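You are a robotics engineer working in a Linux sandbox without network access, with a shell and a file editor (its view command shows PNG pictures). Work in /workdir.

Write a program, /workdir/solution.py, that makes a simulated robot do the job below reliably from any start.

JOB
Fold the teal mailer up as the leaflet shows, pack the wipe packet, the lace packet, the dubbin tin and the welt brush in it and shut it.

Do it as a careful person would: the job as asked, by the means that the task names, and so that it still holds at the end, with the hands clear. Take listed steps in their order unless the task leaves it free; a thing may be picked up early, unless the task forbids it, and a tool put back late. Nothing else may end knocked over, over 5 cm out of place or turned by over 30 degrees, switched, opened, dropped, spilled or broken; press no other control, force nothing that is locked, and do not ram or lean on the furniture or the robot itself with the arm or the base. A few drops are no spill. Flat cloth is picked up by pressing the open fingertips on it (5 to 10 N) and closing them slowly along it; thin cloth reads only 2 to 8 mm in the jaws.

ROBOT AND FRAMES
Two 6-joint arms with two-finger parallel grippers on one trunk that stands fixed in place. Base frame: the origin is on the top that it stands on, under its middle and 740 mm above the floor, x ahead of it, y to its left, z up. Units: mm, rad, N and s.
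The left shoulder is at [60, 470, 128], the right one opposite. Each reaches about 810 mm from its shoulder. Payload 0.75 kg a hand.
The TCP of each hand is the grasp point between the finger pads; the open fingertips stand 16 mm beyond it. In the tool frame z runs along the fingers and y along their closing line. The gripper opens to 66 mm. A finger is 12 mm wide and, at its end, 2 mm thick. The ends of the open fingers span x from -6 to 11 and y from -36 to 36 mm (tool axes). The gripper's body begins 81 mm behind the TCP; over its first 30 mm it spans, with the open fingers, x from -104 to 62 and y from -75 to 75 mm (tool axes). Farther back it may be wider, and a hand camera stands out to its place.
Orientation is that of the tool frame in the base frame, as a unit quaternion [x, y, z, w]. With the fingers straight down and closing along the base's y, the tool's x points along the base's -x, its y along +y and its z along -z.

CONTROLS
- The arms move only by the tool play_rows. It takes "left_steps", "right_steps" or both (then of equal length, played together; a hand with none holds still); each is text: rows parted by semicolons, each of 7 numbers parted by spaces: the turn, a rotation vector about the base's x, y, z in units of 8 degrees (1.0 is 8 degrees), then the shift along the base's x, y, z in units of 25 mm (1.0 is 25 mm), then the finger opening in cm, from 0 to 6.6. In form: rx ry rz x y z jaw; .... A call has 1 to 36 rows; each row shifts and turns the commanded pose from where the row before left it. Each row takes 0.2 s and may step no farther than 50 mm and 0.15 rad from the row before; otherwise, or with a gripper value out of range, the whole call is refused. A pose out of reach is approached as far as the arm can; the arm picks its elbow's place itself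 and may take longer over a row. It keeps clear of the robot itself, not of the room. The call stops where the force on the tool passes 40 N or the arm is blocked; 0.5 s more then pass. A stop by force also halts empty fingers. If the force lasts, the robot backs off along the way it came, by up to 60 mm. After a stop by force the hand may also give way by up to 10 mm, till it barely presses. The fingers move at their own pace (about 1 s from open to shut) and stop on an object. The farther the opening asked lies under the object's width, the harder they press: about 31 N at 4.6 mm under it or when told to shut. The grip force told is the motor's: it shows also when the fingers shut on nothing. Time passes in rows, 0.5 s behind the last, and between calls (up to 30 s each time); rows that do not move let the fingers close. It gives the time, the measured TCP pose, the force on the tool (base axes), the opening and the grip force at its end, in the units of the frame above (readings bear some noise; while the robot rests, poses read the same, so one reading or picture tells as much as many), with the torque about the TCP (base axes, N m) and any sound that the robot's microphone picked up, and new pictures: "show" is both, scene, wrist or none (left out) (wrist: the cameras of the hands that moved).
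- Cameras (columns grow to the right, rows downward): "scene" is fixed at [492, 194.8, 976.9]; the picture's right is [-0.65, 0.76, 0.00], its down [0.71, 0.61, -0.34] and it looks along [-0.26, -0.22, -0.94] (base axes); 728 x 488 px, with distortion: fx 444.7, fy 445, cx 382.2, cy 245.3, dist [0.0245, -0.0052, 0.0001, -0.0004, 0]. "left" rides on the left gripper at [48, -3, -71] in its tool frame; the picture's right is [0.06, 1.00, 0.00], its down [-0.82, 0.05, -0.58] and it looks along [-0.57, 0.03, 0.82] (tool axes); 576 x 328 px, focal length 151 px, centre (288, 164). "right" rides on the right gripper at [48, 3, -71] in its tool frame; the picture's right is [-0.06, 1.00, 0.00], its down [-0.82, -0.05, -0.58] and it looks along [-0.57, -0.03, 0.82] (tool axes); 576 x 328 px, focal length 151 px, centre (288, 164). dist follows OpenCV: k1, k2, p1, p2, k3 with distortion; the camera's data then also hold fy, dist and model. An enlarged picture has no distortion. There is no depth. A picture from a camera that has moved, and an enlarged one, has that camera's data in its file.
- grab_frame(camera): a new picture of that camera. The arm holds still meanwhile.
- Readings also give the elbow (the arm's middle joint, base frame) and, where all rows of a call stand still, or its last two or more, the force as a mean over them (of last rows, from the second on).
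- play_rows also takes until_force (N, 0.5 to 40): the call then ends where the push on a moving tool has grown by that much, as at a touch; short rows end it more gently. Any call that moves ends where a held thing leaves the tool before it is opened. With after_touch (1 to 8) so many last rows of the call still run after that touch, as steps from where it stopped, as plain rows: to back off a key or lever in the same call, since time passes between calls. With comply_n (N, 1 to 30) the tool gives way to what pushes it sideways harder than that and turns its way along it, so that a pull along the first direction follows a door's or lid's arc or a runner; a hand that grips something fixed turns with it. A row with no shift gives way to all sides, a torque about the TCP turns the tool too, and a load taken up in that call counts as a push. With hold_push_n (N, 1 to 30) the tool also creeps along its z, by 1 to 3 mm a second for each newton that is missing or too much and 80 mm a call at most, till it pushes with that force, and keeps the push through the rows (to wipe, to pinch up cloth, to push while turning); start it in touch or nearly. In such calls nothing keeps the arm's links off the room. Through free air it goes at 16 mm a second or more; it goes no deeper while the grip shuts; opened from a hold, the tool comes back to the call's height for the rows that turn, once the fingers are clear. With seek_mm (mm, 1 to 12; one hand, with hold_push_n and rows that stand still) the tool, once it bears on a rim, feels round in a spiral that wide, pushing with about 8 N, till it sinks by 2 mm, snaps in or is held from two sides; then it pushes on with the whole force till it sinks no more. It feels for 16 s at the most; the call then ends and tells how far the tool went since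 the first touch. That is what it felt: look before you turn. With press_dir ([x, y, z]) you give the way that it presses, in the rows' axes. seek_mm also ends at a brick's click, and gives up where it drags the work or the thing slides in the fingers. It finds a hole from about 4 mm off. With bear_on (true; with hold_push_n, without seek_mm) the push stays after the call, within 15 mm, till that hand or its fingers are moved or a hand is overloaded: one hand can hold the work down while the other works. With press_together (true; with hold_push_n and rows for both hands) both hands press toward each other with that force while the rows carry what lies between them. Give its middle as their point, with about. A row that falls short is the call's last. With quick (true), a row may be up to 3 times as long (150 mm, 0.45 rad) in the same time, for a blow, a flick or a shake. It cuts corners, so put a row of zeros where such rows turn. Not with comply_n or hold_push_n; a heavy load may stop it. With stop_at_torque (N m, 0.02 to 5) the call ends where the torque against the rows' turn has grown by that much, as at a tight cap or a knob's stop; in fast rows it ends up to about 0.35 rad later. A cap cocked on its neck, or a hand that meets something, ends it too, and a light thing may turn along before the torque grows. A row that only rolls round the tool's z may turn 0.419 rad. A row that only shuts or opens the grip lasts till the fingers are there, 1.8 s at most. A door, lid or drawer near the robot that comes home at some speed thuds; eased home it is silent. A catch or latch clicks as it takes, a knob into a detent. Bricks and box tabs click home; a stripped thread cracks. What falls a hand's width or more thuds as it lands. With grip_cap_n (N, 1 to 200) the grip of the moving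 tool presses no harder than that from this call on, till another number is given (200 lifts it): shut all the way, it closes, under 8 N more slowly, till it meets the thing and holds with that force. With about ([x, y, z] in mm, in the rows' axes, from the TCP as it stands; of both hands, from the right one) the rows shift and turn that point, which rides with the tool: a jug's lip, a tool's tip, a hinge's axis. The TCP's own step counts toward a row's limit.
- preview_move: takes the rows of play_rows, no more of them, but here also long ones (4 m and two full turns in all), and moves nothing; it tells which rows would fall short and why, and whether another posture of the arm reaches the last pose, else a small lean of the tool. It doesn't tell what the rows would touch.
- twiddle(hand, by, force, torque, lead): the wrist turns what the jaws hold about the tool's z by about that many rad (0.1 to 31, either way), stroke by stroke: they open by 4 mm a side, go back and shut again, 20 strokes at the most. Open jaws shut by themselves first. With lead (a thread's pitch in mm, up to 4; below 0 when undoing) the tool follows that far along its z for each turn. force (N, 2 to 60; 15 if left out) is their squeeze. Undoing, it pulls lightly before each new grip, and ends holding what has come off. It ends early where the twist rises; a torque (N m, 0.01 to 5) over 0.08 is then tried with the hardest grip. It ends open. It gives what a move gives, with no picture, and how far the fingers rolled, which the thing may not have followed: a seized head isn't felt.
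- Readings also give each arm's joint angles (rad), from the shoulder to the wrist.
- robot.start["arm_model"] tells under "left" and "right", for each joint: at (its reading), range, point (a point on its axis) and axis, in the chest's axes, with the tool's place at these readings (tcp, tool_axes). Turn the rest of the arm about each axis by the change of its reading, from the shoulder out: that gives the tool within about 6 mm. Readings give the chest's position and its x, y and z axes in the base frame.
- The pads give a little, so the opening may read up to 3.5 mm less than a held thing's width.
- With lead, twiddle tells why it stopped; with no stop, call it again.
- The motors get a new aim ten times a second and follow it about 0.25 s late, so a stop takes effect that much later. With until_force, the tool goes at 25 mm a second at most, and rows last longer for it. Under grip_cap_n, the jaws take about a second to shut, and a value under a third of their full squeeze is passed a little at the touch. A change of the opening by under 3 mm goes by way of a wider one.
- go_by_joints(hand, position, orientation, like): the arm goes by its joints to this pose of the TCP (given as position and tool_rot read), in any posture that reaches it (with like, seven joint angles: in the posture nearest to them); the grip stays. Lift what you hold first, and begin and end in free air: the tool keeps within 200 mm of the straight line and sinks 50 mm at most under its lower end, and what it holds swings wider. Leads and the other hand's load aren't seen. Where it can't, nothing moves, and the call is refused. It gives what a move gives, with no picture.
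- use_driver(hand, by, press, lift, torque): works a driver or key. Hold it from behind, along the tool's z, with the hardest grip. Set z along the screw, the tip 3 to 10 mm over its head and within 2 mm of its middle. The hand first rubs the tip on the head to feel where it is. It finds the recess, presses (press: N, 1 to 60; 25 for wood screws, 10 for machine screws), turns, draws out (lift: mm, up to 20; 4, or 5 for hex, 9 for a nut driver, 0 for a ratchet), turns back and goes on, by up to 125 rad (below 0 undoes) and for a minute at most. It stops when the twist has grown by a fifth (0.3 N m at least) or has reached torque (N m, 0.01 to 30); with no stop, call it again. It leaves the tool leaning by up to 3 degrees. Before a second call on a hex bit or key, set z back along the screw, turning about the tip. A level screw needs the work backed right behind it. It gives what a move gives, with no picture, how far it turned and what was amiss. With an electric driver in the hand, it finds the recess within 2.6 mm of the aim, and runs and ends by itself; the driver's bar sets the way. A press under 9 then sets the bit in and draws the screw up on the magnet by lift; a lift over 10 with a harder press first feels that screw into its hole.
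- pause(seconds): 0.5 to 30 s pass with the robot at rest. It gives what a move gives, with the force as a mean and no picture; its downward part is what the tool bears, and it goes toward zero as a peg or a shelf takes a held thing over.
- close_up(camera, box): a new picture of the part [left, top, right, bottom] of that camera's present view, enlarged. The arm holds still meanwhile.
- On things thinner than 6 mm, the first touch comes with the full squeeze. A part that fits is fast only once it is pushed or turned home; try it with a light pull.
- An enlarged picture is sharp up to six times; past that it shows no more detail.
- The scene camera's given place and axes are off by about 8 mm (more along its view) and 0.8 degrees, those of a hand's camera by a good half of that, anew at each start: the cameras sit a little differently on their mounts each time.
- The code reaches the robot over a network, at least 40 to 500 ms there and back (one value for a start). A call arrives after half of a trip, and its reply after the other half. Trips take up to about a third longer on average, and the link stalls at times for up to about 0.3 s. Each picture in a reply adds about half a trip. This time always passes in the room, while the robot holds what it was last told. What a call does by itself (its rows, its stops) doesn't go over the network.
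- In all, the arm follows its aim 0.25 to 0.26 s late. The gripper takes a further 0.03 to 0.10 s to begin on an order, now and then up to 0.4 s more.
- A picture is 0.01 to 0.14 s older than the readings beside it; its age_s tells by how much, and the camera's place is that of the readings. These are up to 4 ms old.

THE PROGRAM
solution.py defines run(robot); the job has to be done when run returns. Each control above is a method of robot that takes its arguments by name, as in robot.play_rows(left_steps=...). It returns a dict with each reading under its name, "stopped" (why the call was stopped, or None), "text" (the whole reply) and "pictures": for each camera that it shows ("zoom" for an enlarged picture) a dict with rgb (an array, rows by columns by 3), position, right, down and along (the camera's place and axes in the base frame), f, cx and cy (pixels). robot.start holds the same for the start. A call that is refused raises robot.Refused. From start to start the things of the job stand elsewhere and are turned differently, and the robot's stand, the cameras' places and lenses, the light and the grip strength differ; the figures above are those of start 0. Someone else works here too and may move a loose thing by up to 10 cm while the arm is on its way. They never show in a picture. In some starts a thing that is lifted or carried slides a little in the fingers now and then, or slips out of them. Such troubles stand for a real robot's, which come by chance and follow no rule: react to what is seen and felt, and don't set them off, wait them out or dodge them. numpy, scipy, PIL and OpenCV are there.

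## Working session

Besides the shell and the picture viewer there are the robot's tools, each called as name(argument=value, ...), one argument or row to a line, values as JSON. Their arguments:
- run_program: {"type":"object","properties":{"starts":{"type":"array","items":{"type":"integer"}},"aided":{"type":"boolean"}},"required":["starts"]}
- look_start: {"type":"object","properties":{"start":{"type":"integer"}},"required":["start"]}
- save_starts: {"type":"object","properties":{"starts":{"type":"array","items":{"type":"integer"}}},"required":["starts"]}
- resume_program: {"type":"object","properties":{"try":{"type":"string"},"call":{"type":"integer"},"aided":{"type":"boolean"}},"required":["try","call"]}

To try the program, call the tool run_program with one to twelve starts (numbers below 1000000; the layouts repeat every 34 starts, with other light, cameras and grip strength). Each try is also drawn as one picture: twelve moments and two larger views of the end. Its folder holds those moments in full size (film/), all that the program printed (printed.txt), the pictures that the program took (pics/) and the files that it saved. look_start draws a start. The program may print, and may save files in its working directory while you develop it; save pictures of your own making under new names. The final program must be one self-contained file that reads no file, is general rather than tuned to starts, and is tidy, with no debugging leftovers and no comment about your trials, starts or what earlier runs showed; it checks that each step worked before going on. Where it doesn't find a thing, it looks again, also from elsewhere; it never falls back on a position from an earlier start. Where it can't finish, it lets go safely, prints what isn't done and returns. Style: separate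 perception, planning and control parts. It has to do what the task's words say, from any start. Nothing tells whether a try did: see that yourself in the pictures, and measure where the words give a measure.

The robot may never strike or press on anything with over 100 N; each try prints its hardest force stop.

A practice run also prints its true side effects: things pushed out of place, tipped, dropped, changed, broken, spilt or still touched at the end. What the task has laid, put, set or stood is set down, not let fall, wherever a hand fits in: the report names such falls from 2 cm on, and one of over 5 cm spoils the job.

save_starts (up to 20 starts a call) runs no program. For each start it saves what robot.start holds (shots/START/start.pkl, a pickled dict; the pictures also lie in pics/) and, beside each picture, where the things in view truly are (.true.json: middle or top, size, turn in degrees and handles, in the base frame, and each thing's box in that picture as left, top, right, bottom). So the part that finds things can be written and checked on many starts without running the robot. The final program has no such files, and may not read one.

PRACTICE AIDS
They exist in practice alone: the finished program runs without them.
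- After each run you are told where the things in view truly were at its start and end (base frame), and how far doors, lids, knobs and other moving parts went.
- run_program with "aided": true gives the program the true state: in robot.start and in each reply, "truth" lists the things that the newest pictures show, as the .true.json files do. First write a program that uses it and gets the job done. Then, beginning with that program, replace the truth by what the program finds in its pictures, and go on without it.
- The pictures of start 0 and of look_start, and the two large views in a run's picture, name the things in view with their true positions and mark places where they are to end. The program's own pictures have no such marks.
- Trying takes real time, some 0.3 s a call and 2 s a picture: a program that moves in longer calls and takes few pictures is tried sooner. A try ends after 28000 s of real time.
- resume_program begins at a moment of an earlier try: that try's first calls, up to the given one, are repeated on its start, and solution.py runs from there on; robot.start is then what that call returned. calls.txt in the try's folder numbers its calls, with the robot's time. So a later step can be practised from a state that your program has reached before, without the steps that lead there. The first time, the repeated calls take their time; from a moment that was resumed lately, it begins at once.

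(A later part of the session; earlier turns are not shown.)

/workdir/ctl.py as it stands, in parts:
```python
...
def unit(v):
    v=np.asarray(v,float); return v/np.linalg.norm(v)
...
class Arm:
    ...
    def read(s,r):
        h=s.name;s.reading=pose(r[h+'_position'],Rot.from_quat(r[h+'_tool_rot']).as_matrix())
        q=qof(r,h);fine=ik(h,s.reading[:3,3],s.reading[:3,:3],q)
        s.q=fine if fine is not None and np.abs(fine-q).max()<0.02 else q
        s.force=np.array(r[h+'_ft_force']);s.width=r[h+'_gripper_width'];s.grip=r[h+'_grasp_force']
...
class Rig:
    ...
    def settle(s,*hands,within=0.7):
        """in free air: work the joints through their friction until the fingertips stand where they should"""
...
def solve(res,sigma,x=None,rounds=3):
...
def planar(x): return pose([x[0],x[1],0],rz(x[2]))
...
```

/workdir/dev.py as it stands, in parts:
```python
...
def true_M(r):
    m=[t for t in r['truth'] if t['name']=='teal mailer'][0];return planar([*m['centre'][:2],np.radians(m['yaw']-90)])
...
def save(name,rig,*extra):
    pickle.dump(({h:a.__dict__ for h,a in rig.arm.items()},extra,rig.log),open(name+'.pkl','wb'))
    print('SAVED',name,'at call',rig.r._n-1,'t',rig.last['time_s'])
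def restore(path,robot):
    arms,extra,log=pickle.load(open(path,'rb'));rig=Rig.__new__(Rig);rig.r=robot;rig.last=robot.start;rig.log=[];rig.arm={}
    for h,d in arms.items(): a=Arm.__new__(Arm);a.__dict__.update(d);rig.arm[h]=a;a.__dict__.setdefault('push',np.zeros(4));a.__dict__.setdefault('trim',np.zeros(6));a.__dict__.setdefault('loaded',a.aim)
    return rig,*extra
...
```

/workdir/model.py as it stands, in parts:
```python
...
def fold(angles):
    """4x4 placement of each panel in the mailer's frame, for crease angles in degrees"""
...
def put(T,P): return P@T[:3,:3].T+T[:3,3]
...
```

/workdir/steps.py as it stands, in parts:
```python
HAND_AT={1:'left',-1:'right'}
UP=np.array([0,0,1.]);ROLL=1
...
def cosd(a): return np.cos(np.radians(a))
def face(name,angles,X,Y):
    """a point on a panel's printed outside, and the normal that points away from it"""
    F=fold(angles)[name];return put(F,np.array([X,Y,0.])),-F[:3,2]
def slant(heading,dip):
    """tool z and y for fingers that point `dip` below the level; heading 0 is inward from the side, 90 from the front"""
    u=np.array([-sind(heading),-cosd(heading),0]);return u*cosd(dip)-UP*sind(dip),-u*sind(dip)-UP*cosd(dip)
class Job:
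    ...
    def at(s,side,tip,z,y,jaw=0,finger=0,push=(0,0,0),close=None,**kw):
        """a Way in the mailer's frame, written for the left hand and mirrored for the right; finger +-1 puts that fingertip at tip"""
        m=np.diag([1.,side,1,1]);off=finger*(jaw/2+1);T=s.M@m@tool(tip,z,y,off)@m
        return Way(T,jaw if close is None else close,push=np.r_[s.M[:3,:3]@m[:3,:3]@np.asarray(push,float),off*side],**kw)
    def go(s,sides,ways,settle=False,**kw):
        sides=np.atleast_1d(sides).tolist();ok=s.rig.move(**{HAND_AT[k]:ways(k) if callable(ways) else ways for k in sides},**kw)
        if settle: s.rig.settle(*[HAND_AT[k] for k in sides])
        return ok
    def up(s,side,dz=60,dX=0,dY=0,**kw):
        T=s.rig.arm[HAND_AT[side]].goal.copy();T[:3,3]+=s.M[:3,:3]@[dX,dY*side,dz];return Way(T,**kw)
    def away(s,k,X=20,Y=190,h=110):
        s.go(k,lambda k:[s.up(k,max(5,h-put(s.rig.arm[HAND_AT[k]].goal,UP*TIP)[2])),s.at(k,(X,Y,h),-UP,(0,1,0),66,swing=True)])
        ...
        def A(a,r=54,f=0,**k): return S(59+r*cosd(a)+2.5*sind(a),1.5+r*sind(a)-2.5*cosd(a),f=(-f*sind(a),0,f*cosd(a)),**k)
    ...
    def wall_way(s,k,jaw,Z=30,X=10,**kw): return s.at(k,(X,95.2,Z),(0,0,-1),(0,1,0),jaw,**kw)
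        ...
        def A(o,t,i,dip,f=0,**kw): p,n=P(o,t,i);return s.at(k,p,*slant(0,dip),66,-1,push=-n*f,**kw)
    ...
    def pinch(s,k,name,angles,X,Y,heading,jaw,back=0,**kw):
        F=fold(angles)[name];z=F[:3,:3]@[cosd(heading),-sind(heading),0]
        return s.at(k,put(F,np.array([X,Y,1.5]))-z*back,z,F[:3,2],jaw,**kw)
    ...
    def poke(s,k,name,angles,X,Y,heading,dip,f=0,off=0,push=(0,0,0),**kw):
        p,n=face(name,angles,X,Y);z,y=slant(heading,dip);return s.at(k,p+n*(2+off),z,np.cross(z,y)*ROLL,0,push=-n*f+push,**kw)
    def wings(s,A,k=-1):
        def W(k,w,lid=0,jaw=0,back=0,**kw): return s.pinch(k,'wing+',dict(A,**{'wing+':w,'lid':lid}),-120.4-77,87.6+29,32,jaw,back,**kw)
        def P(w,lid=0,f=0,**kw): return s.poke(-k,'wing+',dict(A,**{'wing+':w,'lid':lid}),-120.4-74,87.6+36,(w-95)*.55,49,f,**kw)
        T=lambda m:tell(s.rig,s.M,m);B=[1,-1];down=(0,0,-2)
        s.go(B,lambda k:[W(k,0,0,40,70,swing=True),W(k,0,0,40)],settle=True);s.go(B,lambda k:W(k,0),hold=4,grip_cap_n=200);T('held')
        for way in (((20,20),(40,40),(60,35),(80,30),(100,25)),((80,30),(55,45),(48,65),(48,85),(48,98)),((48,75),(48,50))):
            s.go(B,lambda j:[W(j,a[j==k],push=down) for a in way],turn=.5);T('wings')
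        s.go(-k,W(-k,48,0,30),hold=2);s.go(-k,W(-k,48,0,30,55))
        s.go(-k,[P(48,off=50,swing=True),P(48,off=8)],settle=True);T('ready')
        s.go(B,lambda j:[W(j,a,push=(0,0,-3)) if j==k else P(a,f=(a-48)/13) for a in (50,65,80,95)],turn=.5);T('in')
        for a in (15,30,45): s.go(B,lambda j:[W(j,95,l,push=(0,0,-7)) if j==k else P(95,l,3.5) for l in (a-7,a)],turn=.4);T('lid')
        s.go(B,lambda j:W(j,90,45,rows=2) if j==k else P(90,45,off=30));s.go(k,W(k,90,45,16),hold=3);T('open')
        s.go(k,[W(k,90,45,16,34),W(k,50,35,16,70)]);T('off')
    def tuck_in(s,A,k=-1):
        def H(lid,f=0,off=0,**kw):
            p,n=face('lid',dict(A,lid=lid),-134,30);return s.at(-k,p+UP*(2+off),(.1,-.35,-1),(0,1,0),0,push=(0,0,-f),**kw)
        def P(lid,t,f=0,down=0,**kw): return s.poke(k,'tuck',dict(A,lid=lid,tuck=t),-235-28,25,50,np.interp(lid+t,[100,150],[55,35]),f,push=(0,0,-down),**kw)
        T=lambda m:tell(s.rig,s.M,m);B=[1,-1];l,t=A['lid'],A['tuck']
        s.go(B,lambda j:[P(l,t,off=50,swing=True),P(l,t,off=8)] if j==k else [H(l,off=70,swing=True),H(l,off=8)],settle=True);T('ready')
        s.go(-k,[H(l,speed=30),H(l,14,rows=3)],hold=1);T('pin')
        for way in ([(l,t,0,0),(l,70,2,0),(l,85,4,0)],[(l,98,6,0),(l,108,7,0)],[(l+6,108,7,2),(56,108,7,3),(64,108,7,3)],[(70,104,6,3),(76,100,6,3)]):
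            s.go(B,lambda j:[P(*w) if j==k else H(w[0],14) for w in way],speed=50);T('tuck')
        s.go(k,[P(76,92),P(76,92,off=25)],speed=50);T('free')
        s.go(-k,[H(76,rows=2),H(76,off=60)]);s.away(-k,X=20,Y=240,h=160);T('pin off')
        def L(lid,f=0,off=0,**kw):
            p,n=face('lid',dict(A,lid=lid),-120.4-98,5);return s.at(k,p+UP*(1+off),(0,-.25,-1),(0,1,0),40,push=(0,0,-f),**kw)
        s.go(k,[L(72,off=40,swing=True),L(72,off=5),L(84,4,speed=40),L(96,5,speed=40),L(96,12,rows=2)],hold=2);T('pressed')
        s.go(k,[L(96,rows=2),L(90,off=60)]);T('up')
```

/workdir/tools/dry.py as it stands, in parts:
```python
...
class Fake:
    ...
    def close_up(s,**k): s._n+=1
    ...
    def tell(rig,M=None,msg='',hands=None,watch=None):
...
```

```bash
cd /workdir
python3 - <<'EOF'
import re
s=open('steps.py').read()
a=s.index("    def wings(s,A,k=-1):");b=s.index("    def tuck_in(")
s=s[:a]+'''    def wings(s,A):
        def W(k,w,lid=0,jaw=0,back=0,**kw): return s.pinch(k,'wing+',dict(A,**{'wing+':w,'lid':lid}),-120.4-76,87.6+33,39,jaw,back,**kw)
        T=lambda m:tell(s.rig,s.M,m);B=[1,-1]
        s.go(B,lambda k:[W(k,0,0,40,70,swing=True),W(k,0,0,40)],settle=True);s.go(B,lambda k:W(k,0),hold=4,grip_cap_n=200);T('held')
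        for way in ((20,40,60),(72,84),(90,95)): s.go(B,lambda k:[W(k,a,push=(0,0,-3)) for a in way],turn=.5);T('wings')
        for way in ((10,20),(27,34),(42,50)): s.go(B,lambda k:[W(k,95,l,push=(0,0,-5)) for l in way],turn=.4);T('lid')
        s.go(B,lambda k:W(k,90,50,rows=2));s.go(B,lambda k:W(k,90,50,14),hold=3);T('open')
        s.go(B,lambda k:[W(k,90,46,14,20),W(k,90,42,14,45),W(k,50,30,14,80)]);T('off')
'''+s[b:]
open('steps.py','w').write(s)
EOF
cat > e.py <<'EOF'
@quiet
def run(robot):
    rig,M,SC=restore('/workdir/runs/049_start23/g.pkl',robot);J=Job(rig,M);s=J
    J.M=planar([160.7,1,0.007]);B=[1,-1];A={'back':84}
    s.wings(A)
    s.away(B,X=60,Y=240,h=160);tell(rig,J.M,'end')
    if not globals().get('DRY'): rig.r.close_up(camera='scene',box=[330,130,560,330])
    save('h',rig,J.M,SC)
EOF
./mk runs/049_start23/g.pkl
```

```text
held t=6 gap 214 low 157 157 mast 115 l q4 0.5..1.3 q3,5=-0.2,0.0 r q4 0.4..1.3 q3,5=-0.1,-0.0 
wings t=9 gap 118 low 160 160 mast 117 l q4 0.5..1.2 q3,5=0.6,-1.8 r q4 0.5..1.2 q3,5=0.6,-1.8 
wings t=11 gap 40 low 168 168 mast 112 l q4 1.2..1.5 q3,5=0.5,-2.0 r q4 1.2..1.5 q3,5=0.5,-2.0 
wings t=13 gap 2 low 169 169 mast 106 l q4 1.5..1.6 q3,5=0.4,-2.1 r q4 1.5..1.6 q3,5=0.5,-2.1 
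lid t=15 gap 2 low 135 135 mast 117 l q4 1.6..1.8 q3,5=0.7,-2.3 r q4 1.6..1.8 q3,5=0.7,-2.3 
lid t=16 gap 2 low 94 94 mast 169 l q4 1.8..1.9 q3,5=0.8,-2.4 r q4 1.8..1.9 q3,5=0.8,-2.4 
lid t=18 gap 2 low 46 46 mast 182 l q4 2.0..2.1 q3,5=0.9,-2.4 r q4 2.0..2.1 q3,5=1.0,-2.4 
open t=21 gap 12 low 46 46 mast 189 l q4 2.0..2.1 q3,5=1.0,-2.4 r q4 2.0..2.1 q3,5=1.0,-2.4 
off t=23 gap 23 low 62 62 mast 204 l q4 1.7..2.1 q3,5=0.8,-1.9 r q4 1.6..2.1 q3,5=0.9,-1.9 
end t=28 gap 176 low 148 148 mast 240 l q4 1.4..1.7 q3,5=-0.1,1.0 r q4 1.4..1.7 q3,5=-0.0,0.9 
```

resume_program(
  try="049_start23",
  call=272,
  aided=true,
)

```text
start 23: the program ran to its end; ended at 656 s after 17 calls; force stops 0; side effects: none; picture: runs/052_start23/film.png
truly, at the start (base frame, mm): teal mailer middle [228.0, 7.0, 2.0], turned 88.0 degrees; wipe packet middle [173.0, 325.0, 9.0], turned 32.0 degrees; teal mailer inside top [224.0, 7.0, 3.0], turned 88.0 degrees; lace packet middle [69.0, 249.0, 9.0], turned -11.0 degrees; dubbin tin middle [171.0, -372.0, 9.0], turned -29.0 degrees; welt brush middle [247.0, -301.0, 10.0], turned 85.0 degrees; teal mailer left front ear middle [313.0, -117.0, 2.0], turned to -0.0 degrees (shut 90.0, open 0.0); teal mailer right front ear middle [320.0, 125.0, 2.0], turned to -0.0 degrees (shut 90.0, open 0.0); teal mailer left inner wall middle [222.0, -190.0, 2.0], turned to 0.0 degrees (shut 90.0, open 0.0); teal mailer front wall middle [317.0, 4.0, 2.0], turned to 0.0 degrees (shut 90.0, open 0.0); teal mailer left wall top middle [223.0, -156.0, 2.0], turned to 0.0 degrees (shut 90.0, open 0.0); teal mailer left outer wall middle [224.0, -122.0, 2.0], turned to -0.0 degrees (shut 90.0, open 0.0); teal mailer right outer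 wall middle [232.0, 135.0, 2.0], turned to -0.0 degrees (shut 90.0, open 0.0); teal mailer right wall top middle [233.0, 169.0, 2.0], turned to 0.0 degrees (shut 90.0, open 0.0); teal mailer right inner wall middle [234.0, 203.0, 2.0], turned to 0.0 degrees (shut 90.0, open 0.0); teal mailer right back ear middle [143.0, 130.0, 2.0], turned to 0.0 degrees (shut 90.0, open 0.0)
truly, at the end (base frame, mm): teal mailer middle [160.0, 2.0, 2.0], turned 91.0 degrees; wipe packet middle [173.0, 325.0, 9.0], turned 32.0 degrees; teal mailer inside top [156.0, 2.0, 3.0], turned 91.0 degrees; lace packet middle [69.0, 249.0, 9.0], turned -11.0 degrees; dubbin tin middle [171.0, -372.0, 9.0], turned -29.0 degrees; welt brush middle [247.0, -301.0, 10.0], turned 85.0 degrees; teal mailer left lid wing middle [132.0, -94.0, 113.0], turned to 67.4 degrees (shut 90.0, open 0.0); teal mailer right lid wing middle [128.0, 97.0, 113.0], turned to 66.3 degrees (shut 90.0, open 0.0); teal mailer left wall top middle [162.0, -93.0, 63.0], turned to 80.0 degrees (shut 90.0, open 0.0); teal mailer right wall top middle [158.0, 97.0, 63.0], turned to 81.6 degrees (shut 90.0, open 0.0); teal mailer left front ear middle [197.0, -92.0, 32.0], turned to 89.5 degrees (shut 90.0, open 0.0); teal mailer right front ear middle [193.0, 98.0, 32.0], turned to 89.5 degrees (shut 90.0, open 0.0); teal mailer left outer wall middle [162.0, -96.0, 32.0], turned to 89.6 degrees (shut 90.0, open 0.0); teal mailer right outer wall middle [158.0, 101.0, 32.0], turned to 89.5 degrees (shut 90.0, open 0.0); teal mailer left inner wall middle [162.0, -89.0, 34.0], turned to 99.2 degrees (shut 90.0, open 0.0); teal mailer right inner wall middle [158.0, 93.0, 34.0], turned to 97.7 degrees (shut 90.0, open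 0.0)
truly, parts that move: teal mailer left front ear turns from 90 (shut) to 0 (open) degrees: -0 at the start, -0 to 89.5 on the way, 89.5 at the end; teal mailer right front ear turns from 90 (shut) to 0 (open) degrees: -0 at the start, -0 to 89.5 on the way, 89.5 at the end; teal mailer left inner wall turns from 90 (shut) to 0 (open) degrees: 0 at the start, 0 to 99.2 on the way, 99.2 at the end; teal mailer front wall turns from 90 (shut) to 0 (open) degrees: 0 at the start, 0 to 0 on the way, 0 at the end; teal mailer left wall top turns from 90 (shut) to 0 (open) degrees: 0 at the start, 0 to 80 on the way, 80 at the end; teal mailer left outer wall turns from 90 (shut) to 0 (open) degrees: -0 at the start, -0 to 89.6 on the way, 89.6 at the end; teal mailer right outer wall turns from 90 (shut) to 0 (open) degrees: -0 at the start, -0 to 89.6 on the way, 89.5 at the end; teal mailer right wall top turns from 90 (shut) to 0 (open) degrees: 0 at the start, 0 to 81.6 on the way, 81.6 at the end
```

```bash
cd /workdir && ./lg
```

```text
runs/052_start23
held #6 l(-73 120 139) e(0 -0 1) F(-0 -3 1) w2 r(-72 -120 137) e(1 1 -1) F(0 -0 1) w2 | (162 1 2) 91 0 bear+=90 bear-=90 inner-=99 outer-=90 top+=82 top-=80 tuck=56
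wings #7 l(-44 104 142) e(1 -1 1) F(-1 1 4) w2 r(-44 -104 140) e(1 -0 -1) F(-3 -3 0) w2 | (162 1 2) 91 0 wing+=58 wing-=59
wings #8 l(-39 90 142) e(2 -1 0) F(-2 1 4) w2 r(-41 -91 140) e(0 -0 -2) F(-2 -4 2) w2 | (162 1 2) 91 1 inner+=98 lid=1 wing+=82 wing-=83
wings #9 l(-39 84 142) e(1 -1 0) F(-1 1 5) w2 r(-41 -84 140) e(-0 0 -1) F(-2 -2 2) w2 | (162 2 2) 91 1 wing+=93 wing-=94
lid #10 l(-12 84 128) e(3 -0 -0) F(-1 2 7) w2 r(-14 -84 127) e(1 0 -1) F(-2 -3 3) w2 | (162 2 2) 91 0 lid=21 outer+=90
lid #11 l(2 85 113) e(3 0 -1) F(-1 -0 6) w2 r(0 -84 113) e(1 0 -1) F(-3 -2 6) w2 | (162 2 2) 91 0 fear+=90 fear-=90
lid #12 l(14 85 91) e(3 1 -3) F(-1 0 4) w2 r(12 -84 92) e(1 0 -2) F(-3 -1 6) w2 | (162 2 2) 91 0 
open #14 l(11 88 92) e(0 1 -2) F(3 -3 -2) w14 r(12 -87 93) e(1 0 -2) F(2 3 -3) w14 | (160 2 2) 91 0 wing+=66 wing-=67
off #15 l(49 142 161) e(-0 0 -2) F(3 -3 -1) w14 r(50 -141 162) e(1 -0 -1) F(3 2 -0) w14 | (160 2 2) 91 0 
end #16 l(61 240 161) e(1 -0 1) F(3 -3 0) w66 r(60 -241 157) e(-0 -1 -3) F(3 3 1) w66 | (160 2 2) 91 0 
SAVED h at call 17 t 654.9
```

```bash
cd /workdir && ls runs/052_start23 runs/052_start23/pics runs/052_start23/film; cat tools/mont.py
```

```text
runs/052_start23:
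calls.txt
film
film.png
h.pkl
log.txt
pics
printed.txt
solution.py

runs/052_start23/film:
00_616s.png
01_616s.png
02_616s.png
03_649s.png
04_649s.png
05_649s.png
06_649s.png
07_649s.png
08_649s.png
09_656s.png
10_656s.png
11_656s.png

runs/052_start23/pics:
326_zoom.json
326_zoom.png
344_zoom.json
344_zoom.png
import sys,cv2,numpy as np
def mont(files,out,cols,scale=1.0,labels=None):
    ims=[cv2.imread(f) if isinstance(f,str) else f for f in files]
    ims=[cv2.resize(i,None,fx=scale,fy=scale,interpolation=cv2.INTER_AREA if scale<1 else cv2.INTER_CUBIC) for i in ims]
    h=max(i.shape[0] for i in ims);w=max(i.shape[1] for i in ims)
    rows=(len(ims)+cols-1)//cols
    M=np.zeros((rows*h,cols*w,3),np.uint8)
    for k,i in enumerate(ims):
        r,c=divmod(k,cols);M[r*h:r*h+i.shape[0],c*w:c*w+i.shape[1]]=i
        l=labels[k] if labels else (files[k][-28:] if isinstance(files[k],str) else str(k))
        cv2.putText(M,l,(c*w+4,r*h+14),0,0.45,(0,0,0),3);cv2.putText(M,l,(c*w+4,r*h+14),0,0.45,(0,255,255),1)
    cv2.imwrite(out,M)
if __name__=='__main__':
    mont(sys.argv[4:],sys.argv[1],int(sys.argv[2]),float(sys.argv[3]))
```

View /workdir/runs/052_start23/film.png

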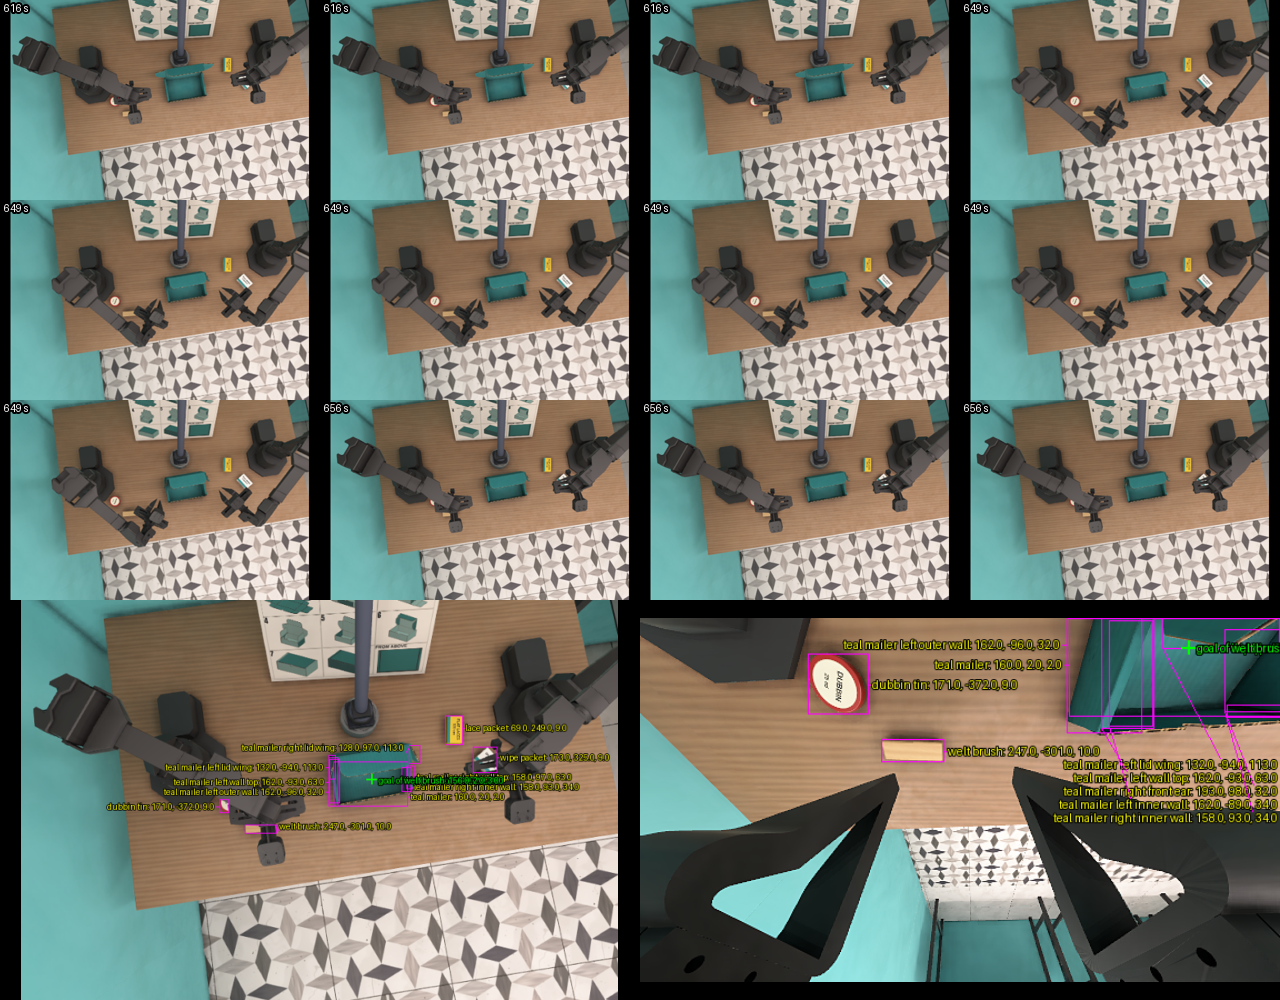

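View /workdir/runs/052_start23/pics/344_zoom.png

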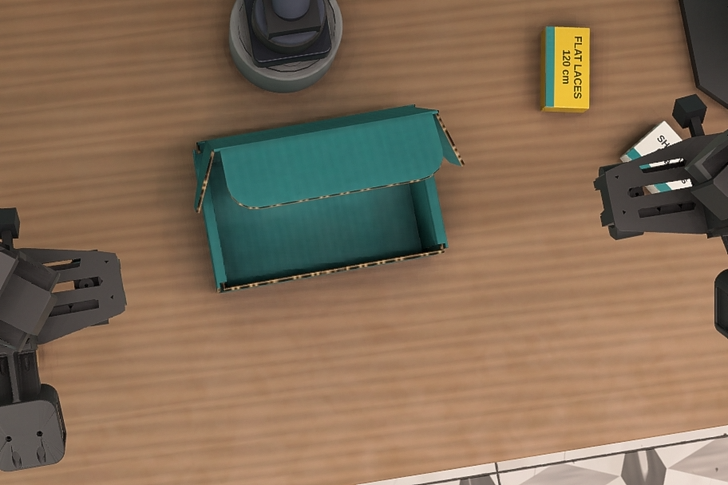

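```bash
cd /workdir && cat > /tmp/c.py <<'EOF'
import numpy as np
g={};exec(open('/workdir/solution.py').read(),g)
o=g['PANELS']['wing+']['outline'];c=(o.min(0)+o.max(0))/2
for lid in (15,20,25,30,35,40):
    F=g['fold']({'back':84,'lid':lid,'wing+':66.5});print(lid,g['put'](F['wing+'],np.array([*c,1.5]))+[160,2,0], np.round(g['put'](F['wing+'],np.c_[o,np.zeros(len(o))])[[6,5,4]],0).tolist())
EOF
python3 /tmp/c.py
```

```text
15 [126.3  99.8 113.5] [[-54.0, 94.0, 66.0], [-41.0, 99.0, 73.0], [-27.0, 104.0, 85.0]]
20 [130.6  99.8 110.5] [[-54.0, 94.0, 65.0], [-40.0, 99.0, 71.0], [-25.0, 104.0, 82.0]]
25 [134.7  99.8 107.2] [[-53.0, 94.0, 64.0], [-39.0, 99.0, 69.0], [-24.0, 104.0, 78.0]]
30 [138.4  99.8 103.5] [[-53.0, 94.0, 63.0], [-39.0, 99.0, 67.0], [-23.0, 104.0, 75.0]]
35 [141.8  99.8  99.5] [[-53.0, 94.0, 62.0], [-38.0, 99.0, 64.0], [-22.0, 104.0, 71.0]]
40 [144.9  99.8  95.3] [[-53.0, 94.0, 61.0], [-38.0, 99.0, 62.0], [-21.0, 104.0, 67.0]]
```

```bash
cd /workdir
python3 - <<'EOF'
s=open('steps.py').read()
a=s.index("    def tuck_in(")
s=s[:a]+'''    def pin_wall(s,k,X=36,force=22):
        W=lambda Z,**kw:s.at(k,(X,95.5,Z),(0,-.6,-1),(1,0,0),16,**kw)
        s.go(k,[W(130,swing=True),W(72)],settle=True);s.go(k,[W(64,speed=30),W(63,push=(0,0,-force),rows=3)],hold=1)
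    def tuck_in(s,A,k=-1,r=26):
        def P(lid,t,on=1,off=0,**kw):
            F=fold(dict(A,lid=lid,tuck=t));p,n=face('tuck',dict(A,lid=lid,tuck=t),-235-r,-20)
            arms=[np.cross((0,1,0),p-put(F[name],np.array([X,0,1.5])))[[0,2]] for name,X in (('lid',-120.4),('tuck',-235))]
            f=np.linalg.solve(arms,[np.interp(lid,[20,50],[30,330]),np.interp(t,[56,110],[0,240])])*on
            return s.poke(k,'tuck',dict(A,lid=lid,tuck=t),-235-r,-20,60,np.interp(lid+t,[80,175],[70,36]),0,off,push=np.array([f[0],0,f[1]]),**kw)
        T=lambda m:tell(s.rig,s.M,m);l,t=A['lid'],A['tuck']
        s.pin_wall(-k);T('pin')
        s.go(k,[P(l,t,0,off=50,swing=True),P(l,t,0,off=6)],settle=True);T('ready')
        for way in ([(l,t),(l+2,72),(28,82)],[(36,90),(44,97)],[(52,104),(60,108)],[(66,106),(72,102)],[(77,99)]):
            s.go(k,[P(*w) for w in way],speed=50);T('tuck');s.rig.settle(HAND_AT[k],within=3);T('  set')
            if not globals().get('DRY'): s.rig.r.close_up(camera='scene',box=[330,130,560,330])
        s.go(k,[P(77,97,0,rows=3),P(77,97,0,off=25)],speed=50);T('free')
        def L(lid,f=0,off=0,**kw):
            p,n=face('lid',dict(A,lid=lid),-120.4-98,5);return s.at(k,p+UP*(1+off),(0,-.25,-1),(0,1,0),40,push=(0,0,-f),**kw)
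        s.go(k,s.up(k,50));s.go(-k,[s.up(-k,3,rows=2),s.up(-k,50,0,30)]);s.away(-k,X=20,Y=240,h=160);T('pin off')
        if not globals().get('DRY'): s.rig.r.close_up(camera='scene',box=[330,130,560,330])
        s.go(k,[L(72,off=40,swing=True),L(72,off=5),L(84,4,speed=40),L(96,5,speed=40),L(96,12,rows=2)],hold=2);T('pressed')
        s.go(k,[L(96,rows=2),L(90,off=60)]);T('up')
'''
open('steps.py','w').write(s)
EOF
cat > e.py <<'EOF'
@quiet
def run(robot):
    rig,M,SC=restore('/workdir/runs/052_start23/h.pkl',robot);J=Job(rig,M);s=J
    J.M=planar([160.3,2,0.012]);B=[1,-1];A={'back':84,'lid':19,'tuck':56}
    s.tuck_in(A)
    s.away(B,X=60,Y=240,h=160);tell(rig,J.M,'end')
    if not globals().get('DRY'): rig.r.close_up(camera='scene',box=[330,130,560,330])
    save('i',rig,J.M,SC)
EOF
./mk runs/052_start23/h.pkl | grep -v set
```

```text
pin t=6 gap 223 low 93 208 mast 172 l q4 0.5..1.3 q3,5=0.4,-0.9 r q4 1.4..1.4 q3,5=-0.0,0.9 
ready t=11 gap 30 low 93 213 mast 65 l q4 0.5..0.5 q3,5=0.4,-0.9 r q4 1.4..1.7 q3,5=0.3,-1.4 
tuck t=13 gap 14 low 93 196 mast 82 l q4 0.5..0.5 q3,5=0.4,-0.9 r q4 1.5..1.5 q3,5=0.5,-1.5 
tuck t=15 gap 17 low 93 158 mast 129 l q4 0.5..0.5 q3,5=0.4,-0.9 r q4 1.4..1.4 q3,5=0.7,-1.7 
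tuck t=17 gap 43 low 93 116 mast 172 l q4 0.5..0.5 q3,5=0.4,-0.9 r q4 1.4..1.4 q3,5=0.9,-1.9 
tuck t=18 gap 49 low 93 90 mast 172 l q4 0.5..0.5 q3,5=0.4,-0.9 r q4 1.4..1.4 q3,5=0.9,-2.0 
tuck t=20 gap 47 low 93 80 mast 172 l q4 0.5..0.5 q3,5=0.4,-0.9 r q4 1.4..1.4 q3,5=0.9,-2.0 
free t=22 gap 47 low 93 80 mast 172 l q4 0.5..0.5 q3,5=0.4,-0.9 r q4 1.4..1.5 q3,5=0.9,-2.0 
pin off t=28 gap 74 low 93 111 mast 172 l q4 0.5..1.4 q3,5=-0.1,1.1 r q4 1.5..1.5 q3,5=0.9,-1.9 
pressed t=36 gap 93 low 208 102 mast 125 l q4 1.4..1.4 q3,5=-0.1,1.1 r q4 0.9..1.5 q3,5=0.1,1.2 
up t=38 gap 118 low 208 102 mast 133 l q4 1.4..1.4 q3,5=-0.1,1.1 r q4 0.9..1.1 q3,5=0.1,1.2 
end t=41 gap 118 low 208 197 mast 133 l q4 1.4..1.4 q3,5=-0.1,1.0 r q4 1.2..1.4 q3,5=-0.0,0.9 
```

resume_program(
  try="052_start23",
  call=289,
  aided=true,
)

```text
start 23: the program ran to its end; ended at 726 s after 37 calls; force stops 0; side effects: none; picture: runs/053_start23/film.png
truly, at the start (base frame, mm): teal mailer middle [228.0, 7.0, 2.0], turned 88.0 degrees; wipe packet middle [173.0, 325.0, 9.0], turned 32.0 degrees; teal mailer inside top [224.0, 7.0, 3.0], turned 88.0 degrees; lace packet middle [69.0, 249.0, 9.0], turned -11.0 degrees; dubbin tin middle [171.0, -372.0, 9.0], turned -29.0 degrees; welt brush middle [247.0, -301.0, 10.0], turned 85.0 degrees; teal mailer left front ear middle [313.0, -117.0, 2.0], turned to -0.0 degrees (shut 90.0, open 0.0); teal mailer right front ear middle [320.0, 125.0, 2.0], turned to -0.0 degrees (shut 90.0, open 0.0); teal mailer left inner wall middle [222.0, -190.0, 2.0], turned to 0.0 degrees (shut 90.0, open 0.0); teal mailer front wall middle [317.0, 4.0, 2.0], turned to 0.0 degrees (shut 90.0, open 0.0); teal mailer left wall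 top middle [223.0, -156.0, 2.0], turned to 0.0 degrees (shut 90.0, open 0.0); teal mailer left outer wall middle [224.0, -122.0, 2.0], turned to -0.0 degrees (shut 90.0, open 0.0); teal mailer right outer wall middle [232.0, 135.0, 2.0], turned to -0.0 degrees (shut 90.0, open 0.0); teal mailer right wall top middle [233.0, 169.0, 2.0], turned to 0.0 degrees (shut 90.0, open 0.0); teal mailer right inner wall middle [234.0, 203.0, 2.0], turned to 0.0 degrees (shut 90.0, open 0.0); teal mailer right back ear middle [143.0, 130.0, 2.0], turned to 0.0 degrees (shut 90.0, open 0.0)
truly, at the end (base frame, mm): teal mailer middle [146.0, 2.0, 2.0], turned 88.0 degrees; wipe packet middle [173.0, 325.0, 9.0], turned 32.0 degrees; teal mailer inside top [142.0, 2.0, 3.0], turned 88.0 degrees; lace packet middle [69.0, 249.0, 9.0], turned -11.0 degrees; dubbin tin middle [171.0, -372.0, 9.0], turned -29.0 degrees; welt brush middle [247.0, -301.0, 10.0], turned 85.0 degrees; teal mailer right lid wing middle [117.0, 104.0, 113.0], turned to 52.3 degrees (shut 90.0, open 0.0); teal mailer left lid wing middle [113.0, -93.0, 112.0], turned to 67.7 degrees (shut 90.0, open 0.0); teal mailer right wall top middle [149.0, 97.0, 63.0], turned to 83.4 degrees (shut 90.0, open 0.0); teal mailer left wall top middle [142.0, -93.0, 63.0], turned to 81.2 degrees (shut 90.0, open 0.0); teal mailer right front ear middle [184.0, 96.0, 32.0], turned to 89.5 degrees (shut 90.0, open 0.0); teal mailer left front ear middle [177.0, -94.0, 32.0], turned to 89.5 degrees (shut 90.0, open 0.0); teal mailer right outer wall middle [149.0, 100.0, 32.0], turned to 89.5 degrees (shut 90.0, open 0.0); teal mailer right inner wall middle [149.0, 93.0, 33.0], turned to 95.9 degrees (shut 90.0, open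 0.0); teal mailer left outer wall middle [142.0, -97.0, 32.0], turned to 89.5 degrees (shut 90.0, open 0.0); teal mailer left inner wall middle [142.0, -90.0, 34.0], turned to 98.1 degrees (shut 90.0, open 0.0)
truly, parts that move: teal mailer left front ear turns from 90 (shut) to 0 (open) degrees: -0 at the start, -0 to 89.5 on the way, 89.5 at the end; teal mailer right front ear turns from 90 (shut) to 0 (open) degrees: -0 at the start, -0 to 89.5 on the way, 89.5 at the end; teal mailer left inner wall turns from 90 (shut) to 0 (open) degrees: 0 at the start, 0 to 99.2 on the way, 98.1 at the end; teal mailer front wall turns from 90 (shut) to 0 (open) degrees: 0 at the start, 0 to 86.1 on the way, 86.1 at the end; teal mailer left wall top turns from 90 (shut) to 0 (open) degrees: 0 at the start, 0 to 81.2 on the way, 81.2 at the end; teal mailer left outer wall turns from 90 (shut) to 0 (open) degrees: -0 at the start, -0 to 89.6 on the way, 89.5 at the end; teal mailer right outer wall turns from 90 (shut) to 0 (open) degrees: -0 at the start, -0 to 89.6 on the way, 89.5 at the end; teal mailer right wall top turns from 90 (shut) to 0 (open) degrees: 0 at the start, 0 to 83.4 on the way, 83.4 at the end
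```

```bash
cd /workdir && ./lg; d=$(ls -d runs/* | tail -1); python3 tools/mont.py view/a.png 3 0.6 $(ls $d/pics/*zoom.png | tail -7)
```

```text
runs/053_start23
pin #6 l(37 98 63) e(1 3 0) F(2 -2 32) w16 r(58 -242 158) e(-1 -1 -2) F(1 2 0) w66 | (159 2 3) 92 1 back=84 front=86 fear+=90 inner+=98 lid=22 outer+=90 top+=82 tuck=56 wing+=53 wing-=67
ready #11 l(37 100 63) e(1 4 0) F(2 -1 30) w16 r(-18 20 190) e(1 -0 -2) F(2 6 1) w0 | (159 2 4) 92 1 
tuck #12 l(37 100 63) e(1 4 0) F(2 -2 28) w16 r(-8 21 165) e(-12 1 -1) F(0 -1 5) w0 | (159 2 4) 92 1 inner+=96 lid=23 top+=83 tuck=97
  set #14 l(36 101 61) e(0 5 -2) F(-0 0 29) w16 r(4 20 166) e(1 0 -0) F(-2 -3 1) w0 | (159 2 2) 92 0 tuck=88 wing-=69
tuck #16 l(36 101 61) e(0 5 -2) F(1 1 30) w16 r(19 21 132) e(-7 1 -5) F(-0 0 2) w0 | (159 2 2) 92 1 top-=80 tuck=57
  set #18 l(36 101 61) e(0 6 -2) F(-0 1 29) w16 r(25 22 136) e(-1 2 -1) F(1 1 -2) w0 | (159 2 3) 92 1 lid=22 wing-=68
tuck #20 l(36 102 60) e(0 6 -2) F(1 2 29) w16 r(19 22 107) e(-19 3 1) F(-0 0 2) w0 | (159 2 3) 92 1 
  set #22 l(36 102 60) e(0 6 -2) F(-0 1 30) w16 r(37 20 104) e(-2 0 -2) F(3 3 0) w0 | (159 2 4) 92 1 
tuck #24 l(36 102 60) e(0 7 -3) F(1 -0 23) w16 r(45 23 88) e(-3 3 4) F(-3 -3 -0) w0 | (159 2 4) 92 1 fear-=90
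  set #25 l(36 103 60) e(0 7 -3) F(1 2 28) w16 r(49 21 85) e(1 1 1) F(1 1 0) w0 | (159 2 4) 92 1 
tuck #27 l(30 115 39) e(-6 18 -24) F(-0 0 1) w16 r(53 21 77) e(2 0 2) F(-3 -4 1) w0 | (159 2 2) 91 0 
  set #27 l(30 115 39) e(-6 18 -24) F(-0 0 1) w16 r(53 21 77) e(2 0 2) F(-3 -4 1) w0 | (159 2 2) 91 0 
free #29 l(29 116 38) e(-6 20 -25) F(1 -1 0) w16 r(117 10 90) e(40 -12 9) F(-4 -4 1) w0 | (159 2 2) 91 0 
pin off #32 l(20 240 162) e(0 -0 2) F(-1 -0 -2) w66 r(117 9 138) e(40 -12 7) F(1 2 -1) w0 | (159 1 2) 91 0 
pressed #34 l(20 240 164) e(0 -0 4) F(-0 -0 -1) w66 r(47 -15 53) e(15 -10 -12) F(-1 2 5) w40 | (154 0 2) 89 0 inner-=98 lid=24 outer-=90 top-=81 tuck=118
up #35 l(21 240 164) e(0 -0 4) F(1 -1 -1) w66 r(46 -7 135) e(14 -2 -0) F(0 1 -2) w40 | (146 2 2) 88 0 tuck=64
end #36 l(62 239 159) e(2 -1 -1) F(-1 2 -1) w66 r(63 -243 158) e(3 -3 -2) F(2 2 -0) w66 | (146 2 2) 88 0 
SAVED i at call 37 t 725.0
```

View /workdir/view/a.png

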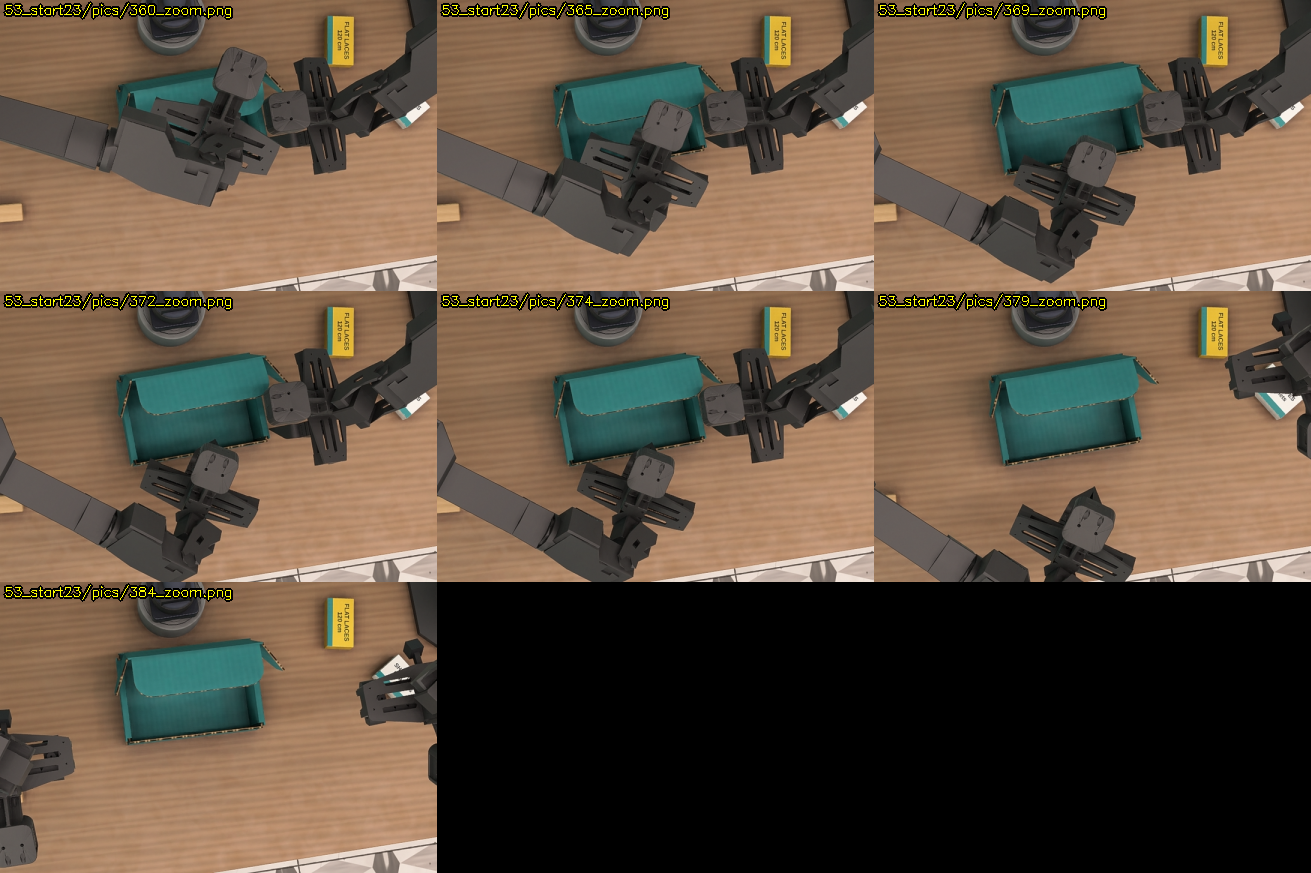

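```bash
cd /workdir
python3 - <<'EOF'
s=open('steps.py').read()
a=s.index("    def wings(s,A):")
s=s[:a]+'''    def wings(s,A):
        def W(k,w,lid=0,jaw=0,back=0,**kw): return s.pinch(k,'wing+',dict(A,**{'wing+':w,'lid':lid}),-120.4-76,87.6+33,39,jaw,back,**kw)
        T=lambda m:tell(s.rig,s.M,m);B=[1,-1]
        s.go(B,lambda k:[W(k,0,0,40,70,swing=True),W(k,0,0,40)],settle=True);s.go(B,lambda k:W(k,0),hold=4,grip_cap_n=200);T('held')
        s.go(B,lambda k:[W(k,0,l,push=(0,0,-4)) for l in (10,20,35,50,65,76,84)],turn=.5);T('lid')
        s.go(B,lambda k:[W(k,w,l,push=(0,0,-2)) for w,l in ((0,70),(0,55),(5,40),(20,28),(45,22))],turn=.5);T('back')
        s.go(B,lambda k:[W(k,a,20,push=(0,0,-3)) for a in (60,72,84,90,95)],turn=.5);T('wings')
        s.go(B,lambda k:[W(k,95,l,push=(0,0,-3)) for l in (27,34,42,50)],turn=.4);T('lid')
        s.go(B,lambda k:W(k,90,50,rows=2));s.go(B,lambda k:W(k,90,50,14),hold=3);T('open')
        s.go(B,lambda k:[W(k,90,46,14,20),W(k,90,42,14,45),W(k,50,30,14,80)]);T('off')
    def backstop(s,k):
        W=lambda X,Z,**kw:s.at(k,(X,0,Z),(.5,-.65,-1),(1,0,0),0,**kw)
        s.go(k,[W(-115,100,swing=True),W(-72,14),W(-66,6,speed=40)],settle=True);s.go(k,[W(-65,2,speed=20),W(-65,2,push=(0,0,-14),rows=3)])
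    def tuck_in(s,A,k=-1,r=33):
        def P(lid,t,on=1,off=0,wide=0,**kw):
            B=dict(A,lid=lid,tuck=t);p1,n1=face('lid',B,-235+22,0);p2,n2=face('tuck',B,-235-r,0);p1=p1+n1*1.5;p2=p2+n2*1.5
            y=unit(p1-p2);z=np.cross((0,1,0),y);z*=-np.sign(z[2])
            M2=np.interp(t,[56,110],[0,240]);f2=M2/r;f1=max(0,np.interp(lid,[42,85],[60,330])-f2*(r+114.6*cosd(t)))/93
            jaw=min(66,np.linalg.norm(p1-p2)-2+wide)
            return s.at(k,p1-z*off,z,y*FLIP,jaw,FLIP,push=-(n1*f1+n2*f2)*on,**kw)
        T=lambda m:tell(s.rig,s.M,m);l,t=A['lid'],A['tuck']
        s.backstop(-k);T('stop')
        s.go(k,[P(l,t,0,off=50,swing=True),P(l,t,0,off=6)],settle=True);T('ready')
        for way in ([(l,t),(l+3,70),(50,84)],[(54,96),(58,106)],[(64,108),(70,106)],[(77,102)]):
            s.go(k,[P(*w,rows=2) for w in way],speed=50);T('tuck')
            if not globals().get('DRY'): s.rig.r.close_up(camera='scene',box=[330,160,560,360])
        def L(lid,f=0,off=0,dip=90,**kw):
            p,n=face('lid',dict(A,lid=lid),-235+22,0);z,y=slant(90,dip);return s.at(k,p+UP*(1.5+off),z,-y*FLIP,60,FLIP,push=(0,0,-f),**kw)
        s.go(k,[P(78,98,.3,wide=12,rows=3),L(80,3,dip=62)],speed=50);T('free')
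        s.go(k,[L(88,4,dip=75,speed=40),L(96,5,dip=85,speed=40),L(96,12,dip=85,rows=2)],hold=2);T('pressed')
        s.go(k,[L(96,dip=85,rows=2),L(90,off=60,dip=85)]);T('up')
        s.go(-k,[s.up(-k,4,-3,rows=2),s.up(-k,90,-45,40)]);T('stop off')
FLIP=1
'''
open('steps.py','w').write(s)
EOF
cat > e.py <<'EOF'
@quiet
def run(robot):
    rig,M,SC=restore('/workdir/runs/049_start23/g.pkl',robot);J=Job(rig,M);s=J
    J.M=planar([160.7,1,0.007]);B=[1,-1];A={'back':84}
    s.go(1,[s.wall_way(1,36,110,30,swing=True),s.wall_way(1,36,X=30)],settle=True);s.go(1,s.wall_way(1,0,X=30),hold=4,grip_cap_n=200)
    J.M=planar([220,0,0]);s.go(1,s.wall_way(1,0,X=30),settle=True,speed=60);s.go(1,s.wall_way(1,30,X=30),hold=3);s.go(1,s.wall_way(1,30,110,30));s.away(1,X=60,Y=240,h=160);tell(rig,J.M,'moved')
    if not globals().get('DRY'): J.M=true_M(rig.last)
    save('g',rig,J.M,SC)
    s.wings(A)
    s.away(B,X=20,Y=240,h=160);tell(rig,J.M,'end')
    if not globals().get('DRY'): rig.r.close_up(camera='scene',box=[330,160,560,360]);J.M=true_M(rig.last)
    save('h',rig,J.M,SC)
    if globals().get('DRY'): s.tuck_in(dict(A,lid=42,tuck=56))
EOF
./mk runs/049_start23/g.pkl | grep -v set
```

```text
moved t=12 gap 182 low 78 208 mast 156 l q4 1.0..1.5 q3,5=-0.1,0.8 r q4 1.4..1.4 q3,5=-0.0,1.0 
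held t=18 gap 214 low 157 157 mast 150 l q4 0.5..1.3 q3,5=0.2,-0.6 r q4 0.5..1.3 q3,5=0.2,-0.5 
lid t=22 gap 214 low 16 16 mast 164 l q4 0.5..1.6 q3,5=1.2,-1.1 r q4 0.5..1.6 q3,5=1.2,-1.1 
back t=26 gap 169 low 27 27 mast 224 l q4 1.2..1.6 q3,5=0.8,-1.9 r q4 1.2..1.6 q3,5=0.9,-1.8 
wings t=29 gap 2 low 135 135 mast 219 l q4 1.5..1.9 q3,5=0.6,-2.3 r q4 1.4..1.9 q3,5=0.7,-2.3 Traceback (most recent call last):
  File "/workdir/tools/dry.py", line 71, in <module>
    if __name__=='__main__': main(sys.argv[1])
                             ~~~~^^^^^^^^^^^^^
  File "/workdir/tools/dry.py", line 70, in main
    g['run'].inner(fake)
    ~~~~~~~~~~~~~~^^^^^^
  File "<string>", line 589, in run
  File "<string>", line 499, in wings
  File "<string>", line 353, in go
  File "<string>", line 256, in move
  File "<string>", line 222, in path
  File "<string>", line 215, in reach
Stuck: the left hand cannot reach [243.  84. 104.] [ 0.8  0.9  1.1  0.9  2.2 -2.3]
```

```bash
cd /workdir && python3 - <<'EOF'
s=open('steps.py').read()
s=s.replace("for l in (27,34,42,50)]","for l in (27,34,41,47)]").replace("W(k,90,50,rows=2));s.go(B,lambda k:W(k,90,50,14)","W(k,90,47,rows=2));s.go(B,lambda k:W(k,90,47,14)")
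s=s.replace("s.at(k,(X,0,Z),(.5,-.65,-1),(1,0,0),0,**kw)","s.at(k,(X,25,Z),(.55,-1,-1),(1,0,0),0,**kw)")
s=s.replace("[W(-115,100,swing=True),W(-72,14)","[s.at(k,(-80,125,90),(.55,-1,-1),(1,0,0),0,swing=True),s.at(k,(-80,60,25),(.55,-1,-1),(1,0,0),0),W(-72,14)")
s=s.replace("s.up(-k,90,-45,40)","s.up(-k,20,-12,40),s.up(-k,90,-15,110)")
s=s.replace("face('lid',B,-235+22,0);p2,n2=face('tuck',B,-235-r,0)","face('lid',B,-235+22,-20);p2,n2=face('tuck',B,-235-r,-20)")
open('steps.py','w').write(s)
EOF
sed -i 's/planar(\[220,0,0\])/planar([175,0,0])/' e.py; ./mk runs/049_start23/g.pkl | grep -v set
```

```text
moved t=11 gap 182 low 78 208 mast 156 l q4 1.0..1.4 q3,5=-0.1,0.9 r q4 1.4..1.4 q3,5=-0.0,1.0 
held t=17 gap 214 low 157 157 mast 122 l q4 0.5..1.3 q3,5=-0.1,-0.1 r q4 0.4..1.3 q3,5=-0.1,-0.1 
lid t=21 gap 214 low 16 16 mast 133 l q4 0.5..1.6 q3,5=1.2,-1.2 r q4 0.5..1.5 q3,5=1.3,-1.2 
back t=26 gap 169 low 27 27 mast 186 l q4 1.1..1.5 q3,5=0.9,-1.8 r q4 1.1..1.5 q3,5=0.9,-1.8 
wings t=29 gap 2 low 135 135 mast 178 l q4 1.4..1.8 q3,5=0.6,-2.3 r q4 1.4..1.8 q3,5=0.7,-2.3 
lid t=31 gap 2 low 55 55 mast 182 l q4 1.9..2.1 q3,5=0.9,-2.4 r q4 1.9..2.1 q3,5=0.9,-2.4 
open t=34 gap 12 low 55 55 mast 200 l q4 2.0..2.1 q3,5=0.9,-2.4 r q4 2.0..2.1 q3,5=1.0,-2.4 
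off t=36 gap 23 low 62 62 mast 217 l q4 1.7..2.1 q3,5=0.8,-1.9 r q4 1.7..2.1 q3,5=0.9,-1.9 
end t=42 gap 169 low 150 150 mast 226 l q4 1.4..1.7 q3,5=-0.1,1.0 r q4 1.4..1.7 q3,5=-0.0,1.0 
stop t=49 gap 226 low 12 208 mast 42 l q4 0.5..1.3 q3,5=-2.0,2.0 r q4 1.4..1.4 q3,5=-0.0,1.0 Traceback (most recent call last):
  File "/workdir/tools/dry.py", line 71, in <module>
    if __name__=='__main__': main(sys.argv[1])
                             ~~~~^^^^^^^^^^^^^
  File "/workdir/tools/dry.py", line 70, in main
    g['run'].inner(fake)
    ~~~~~~~~~~~~~~^^^^^^
  File "<string>", line 593, in run
  File "<string>", line 514, in tuck_in
  File "<string>", line 353, in go
  File "<string>", line 256, in move
  File "<string>", line 222, in path
  File "<string>", line 215, in reach
Stuck: the right hand cannot reach [167.  20. 200.] [ 1.5  0.5  1.  -0.4  1.6  3. ]
```

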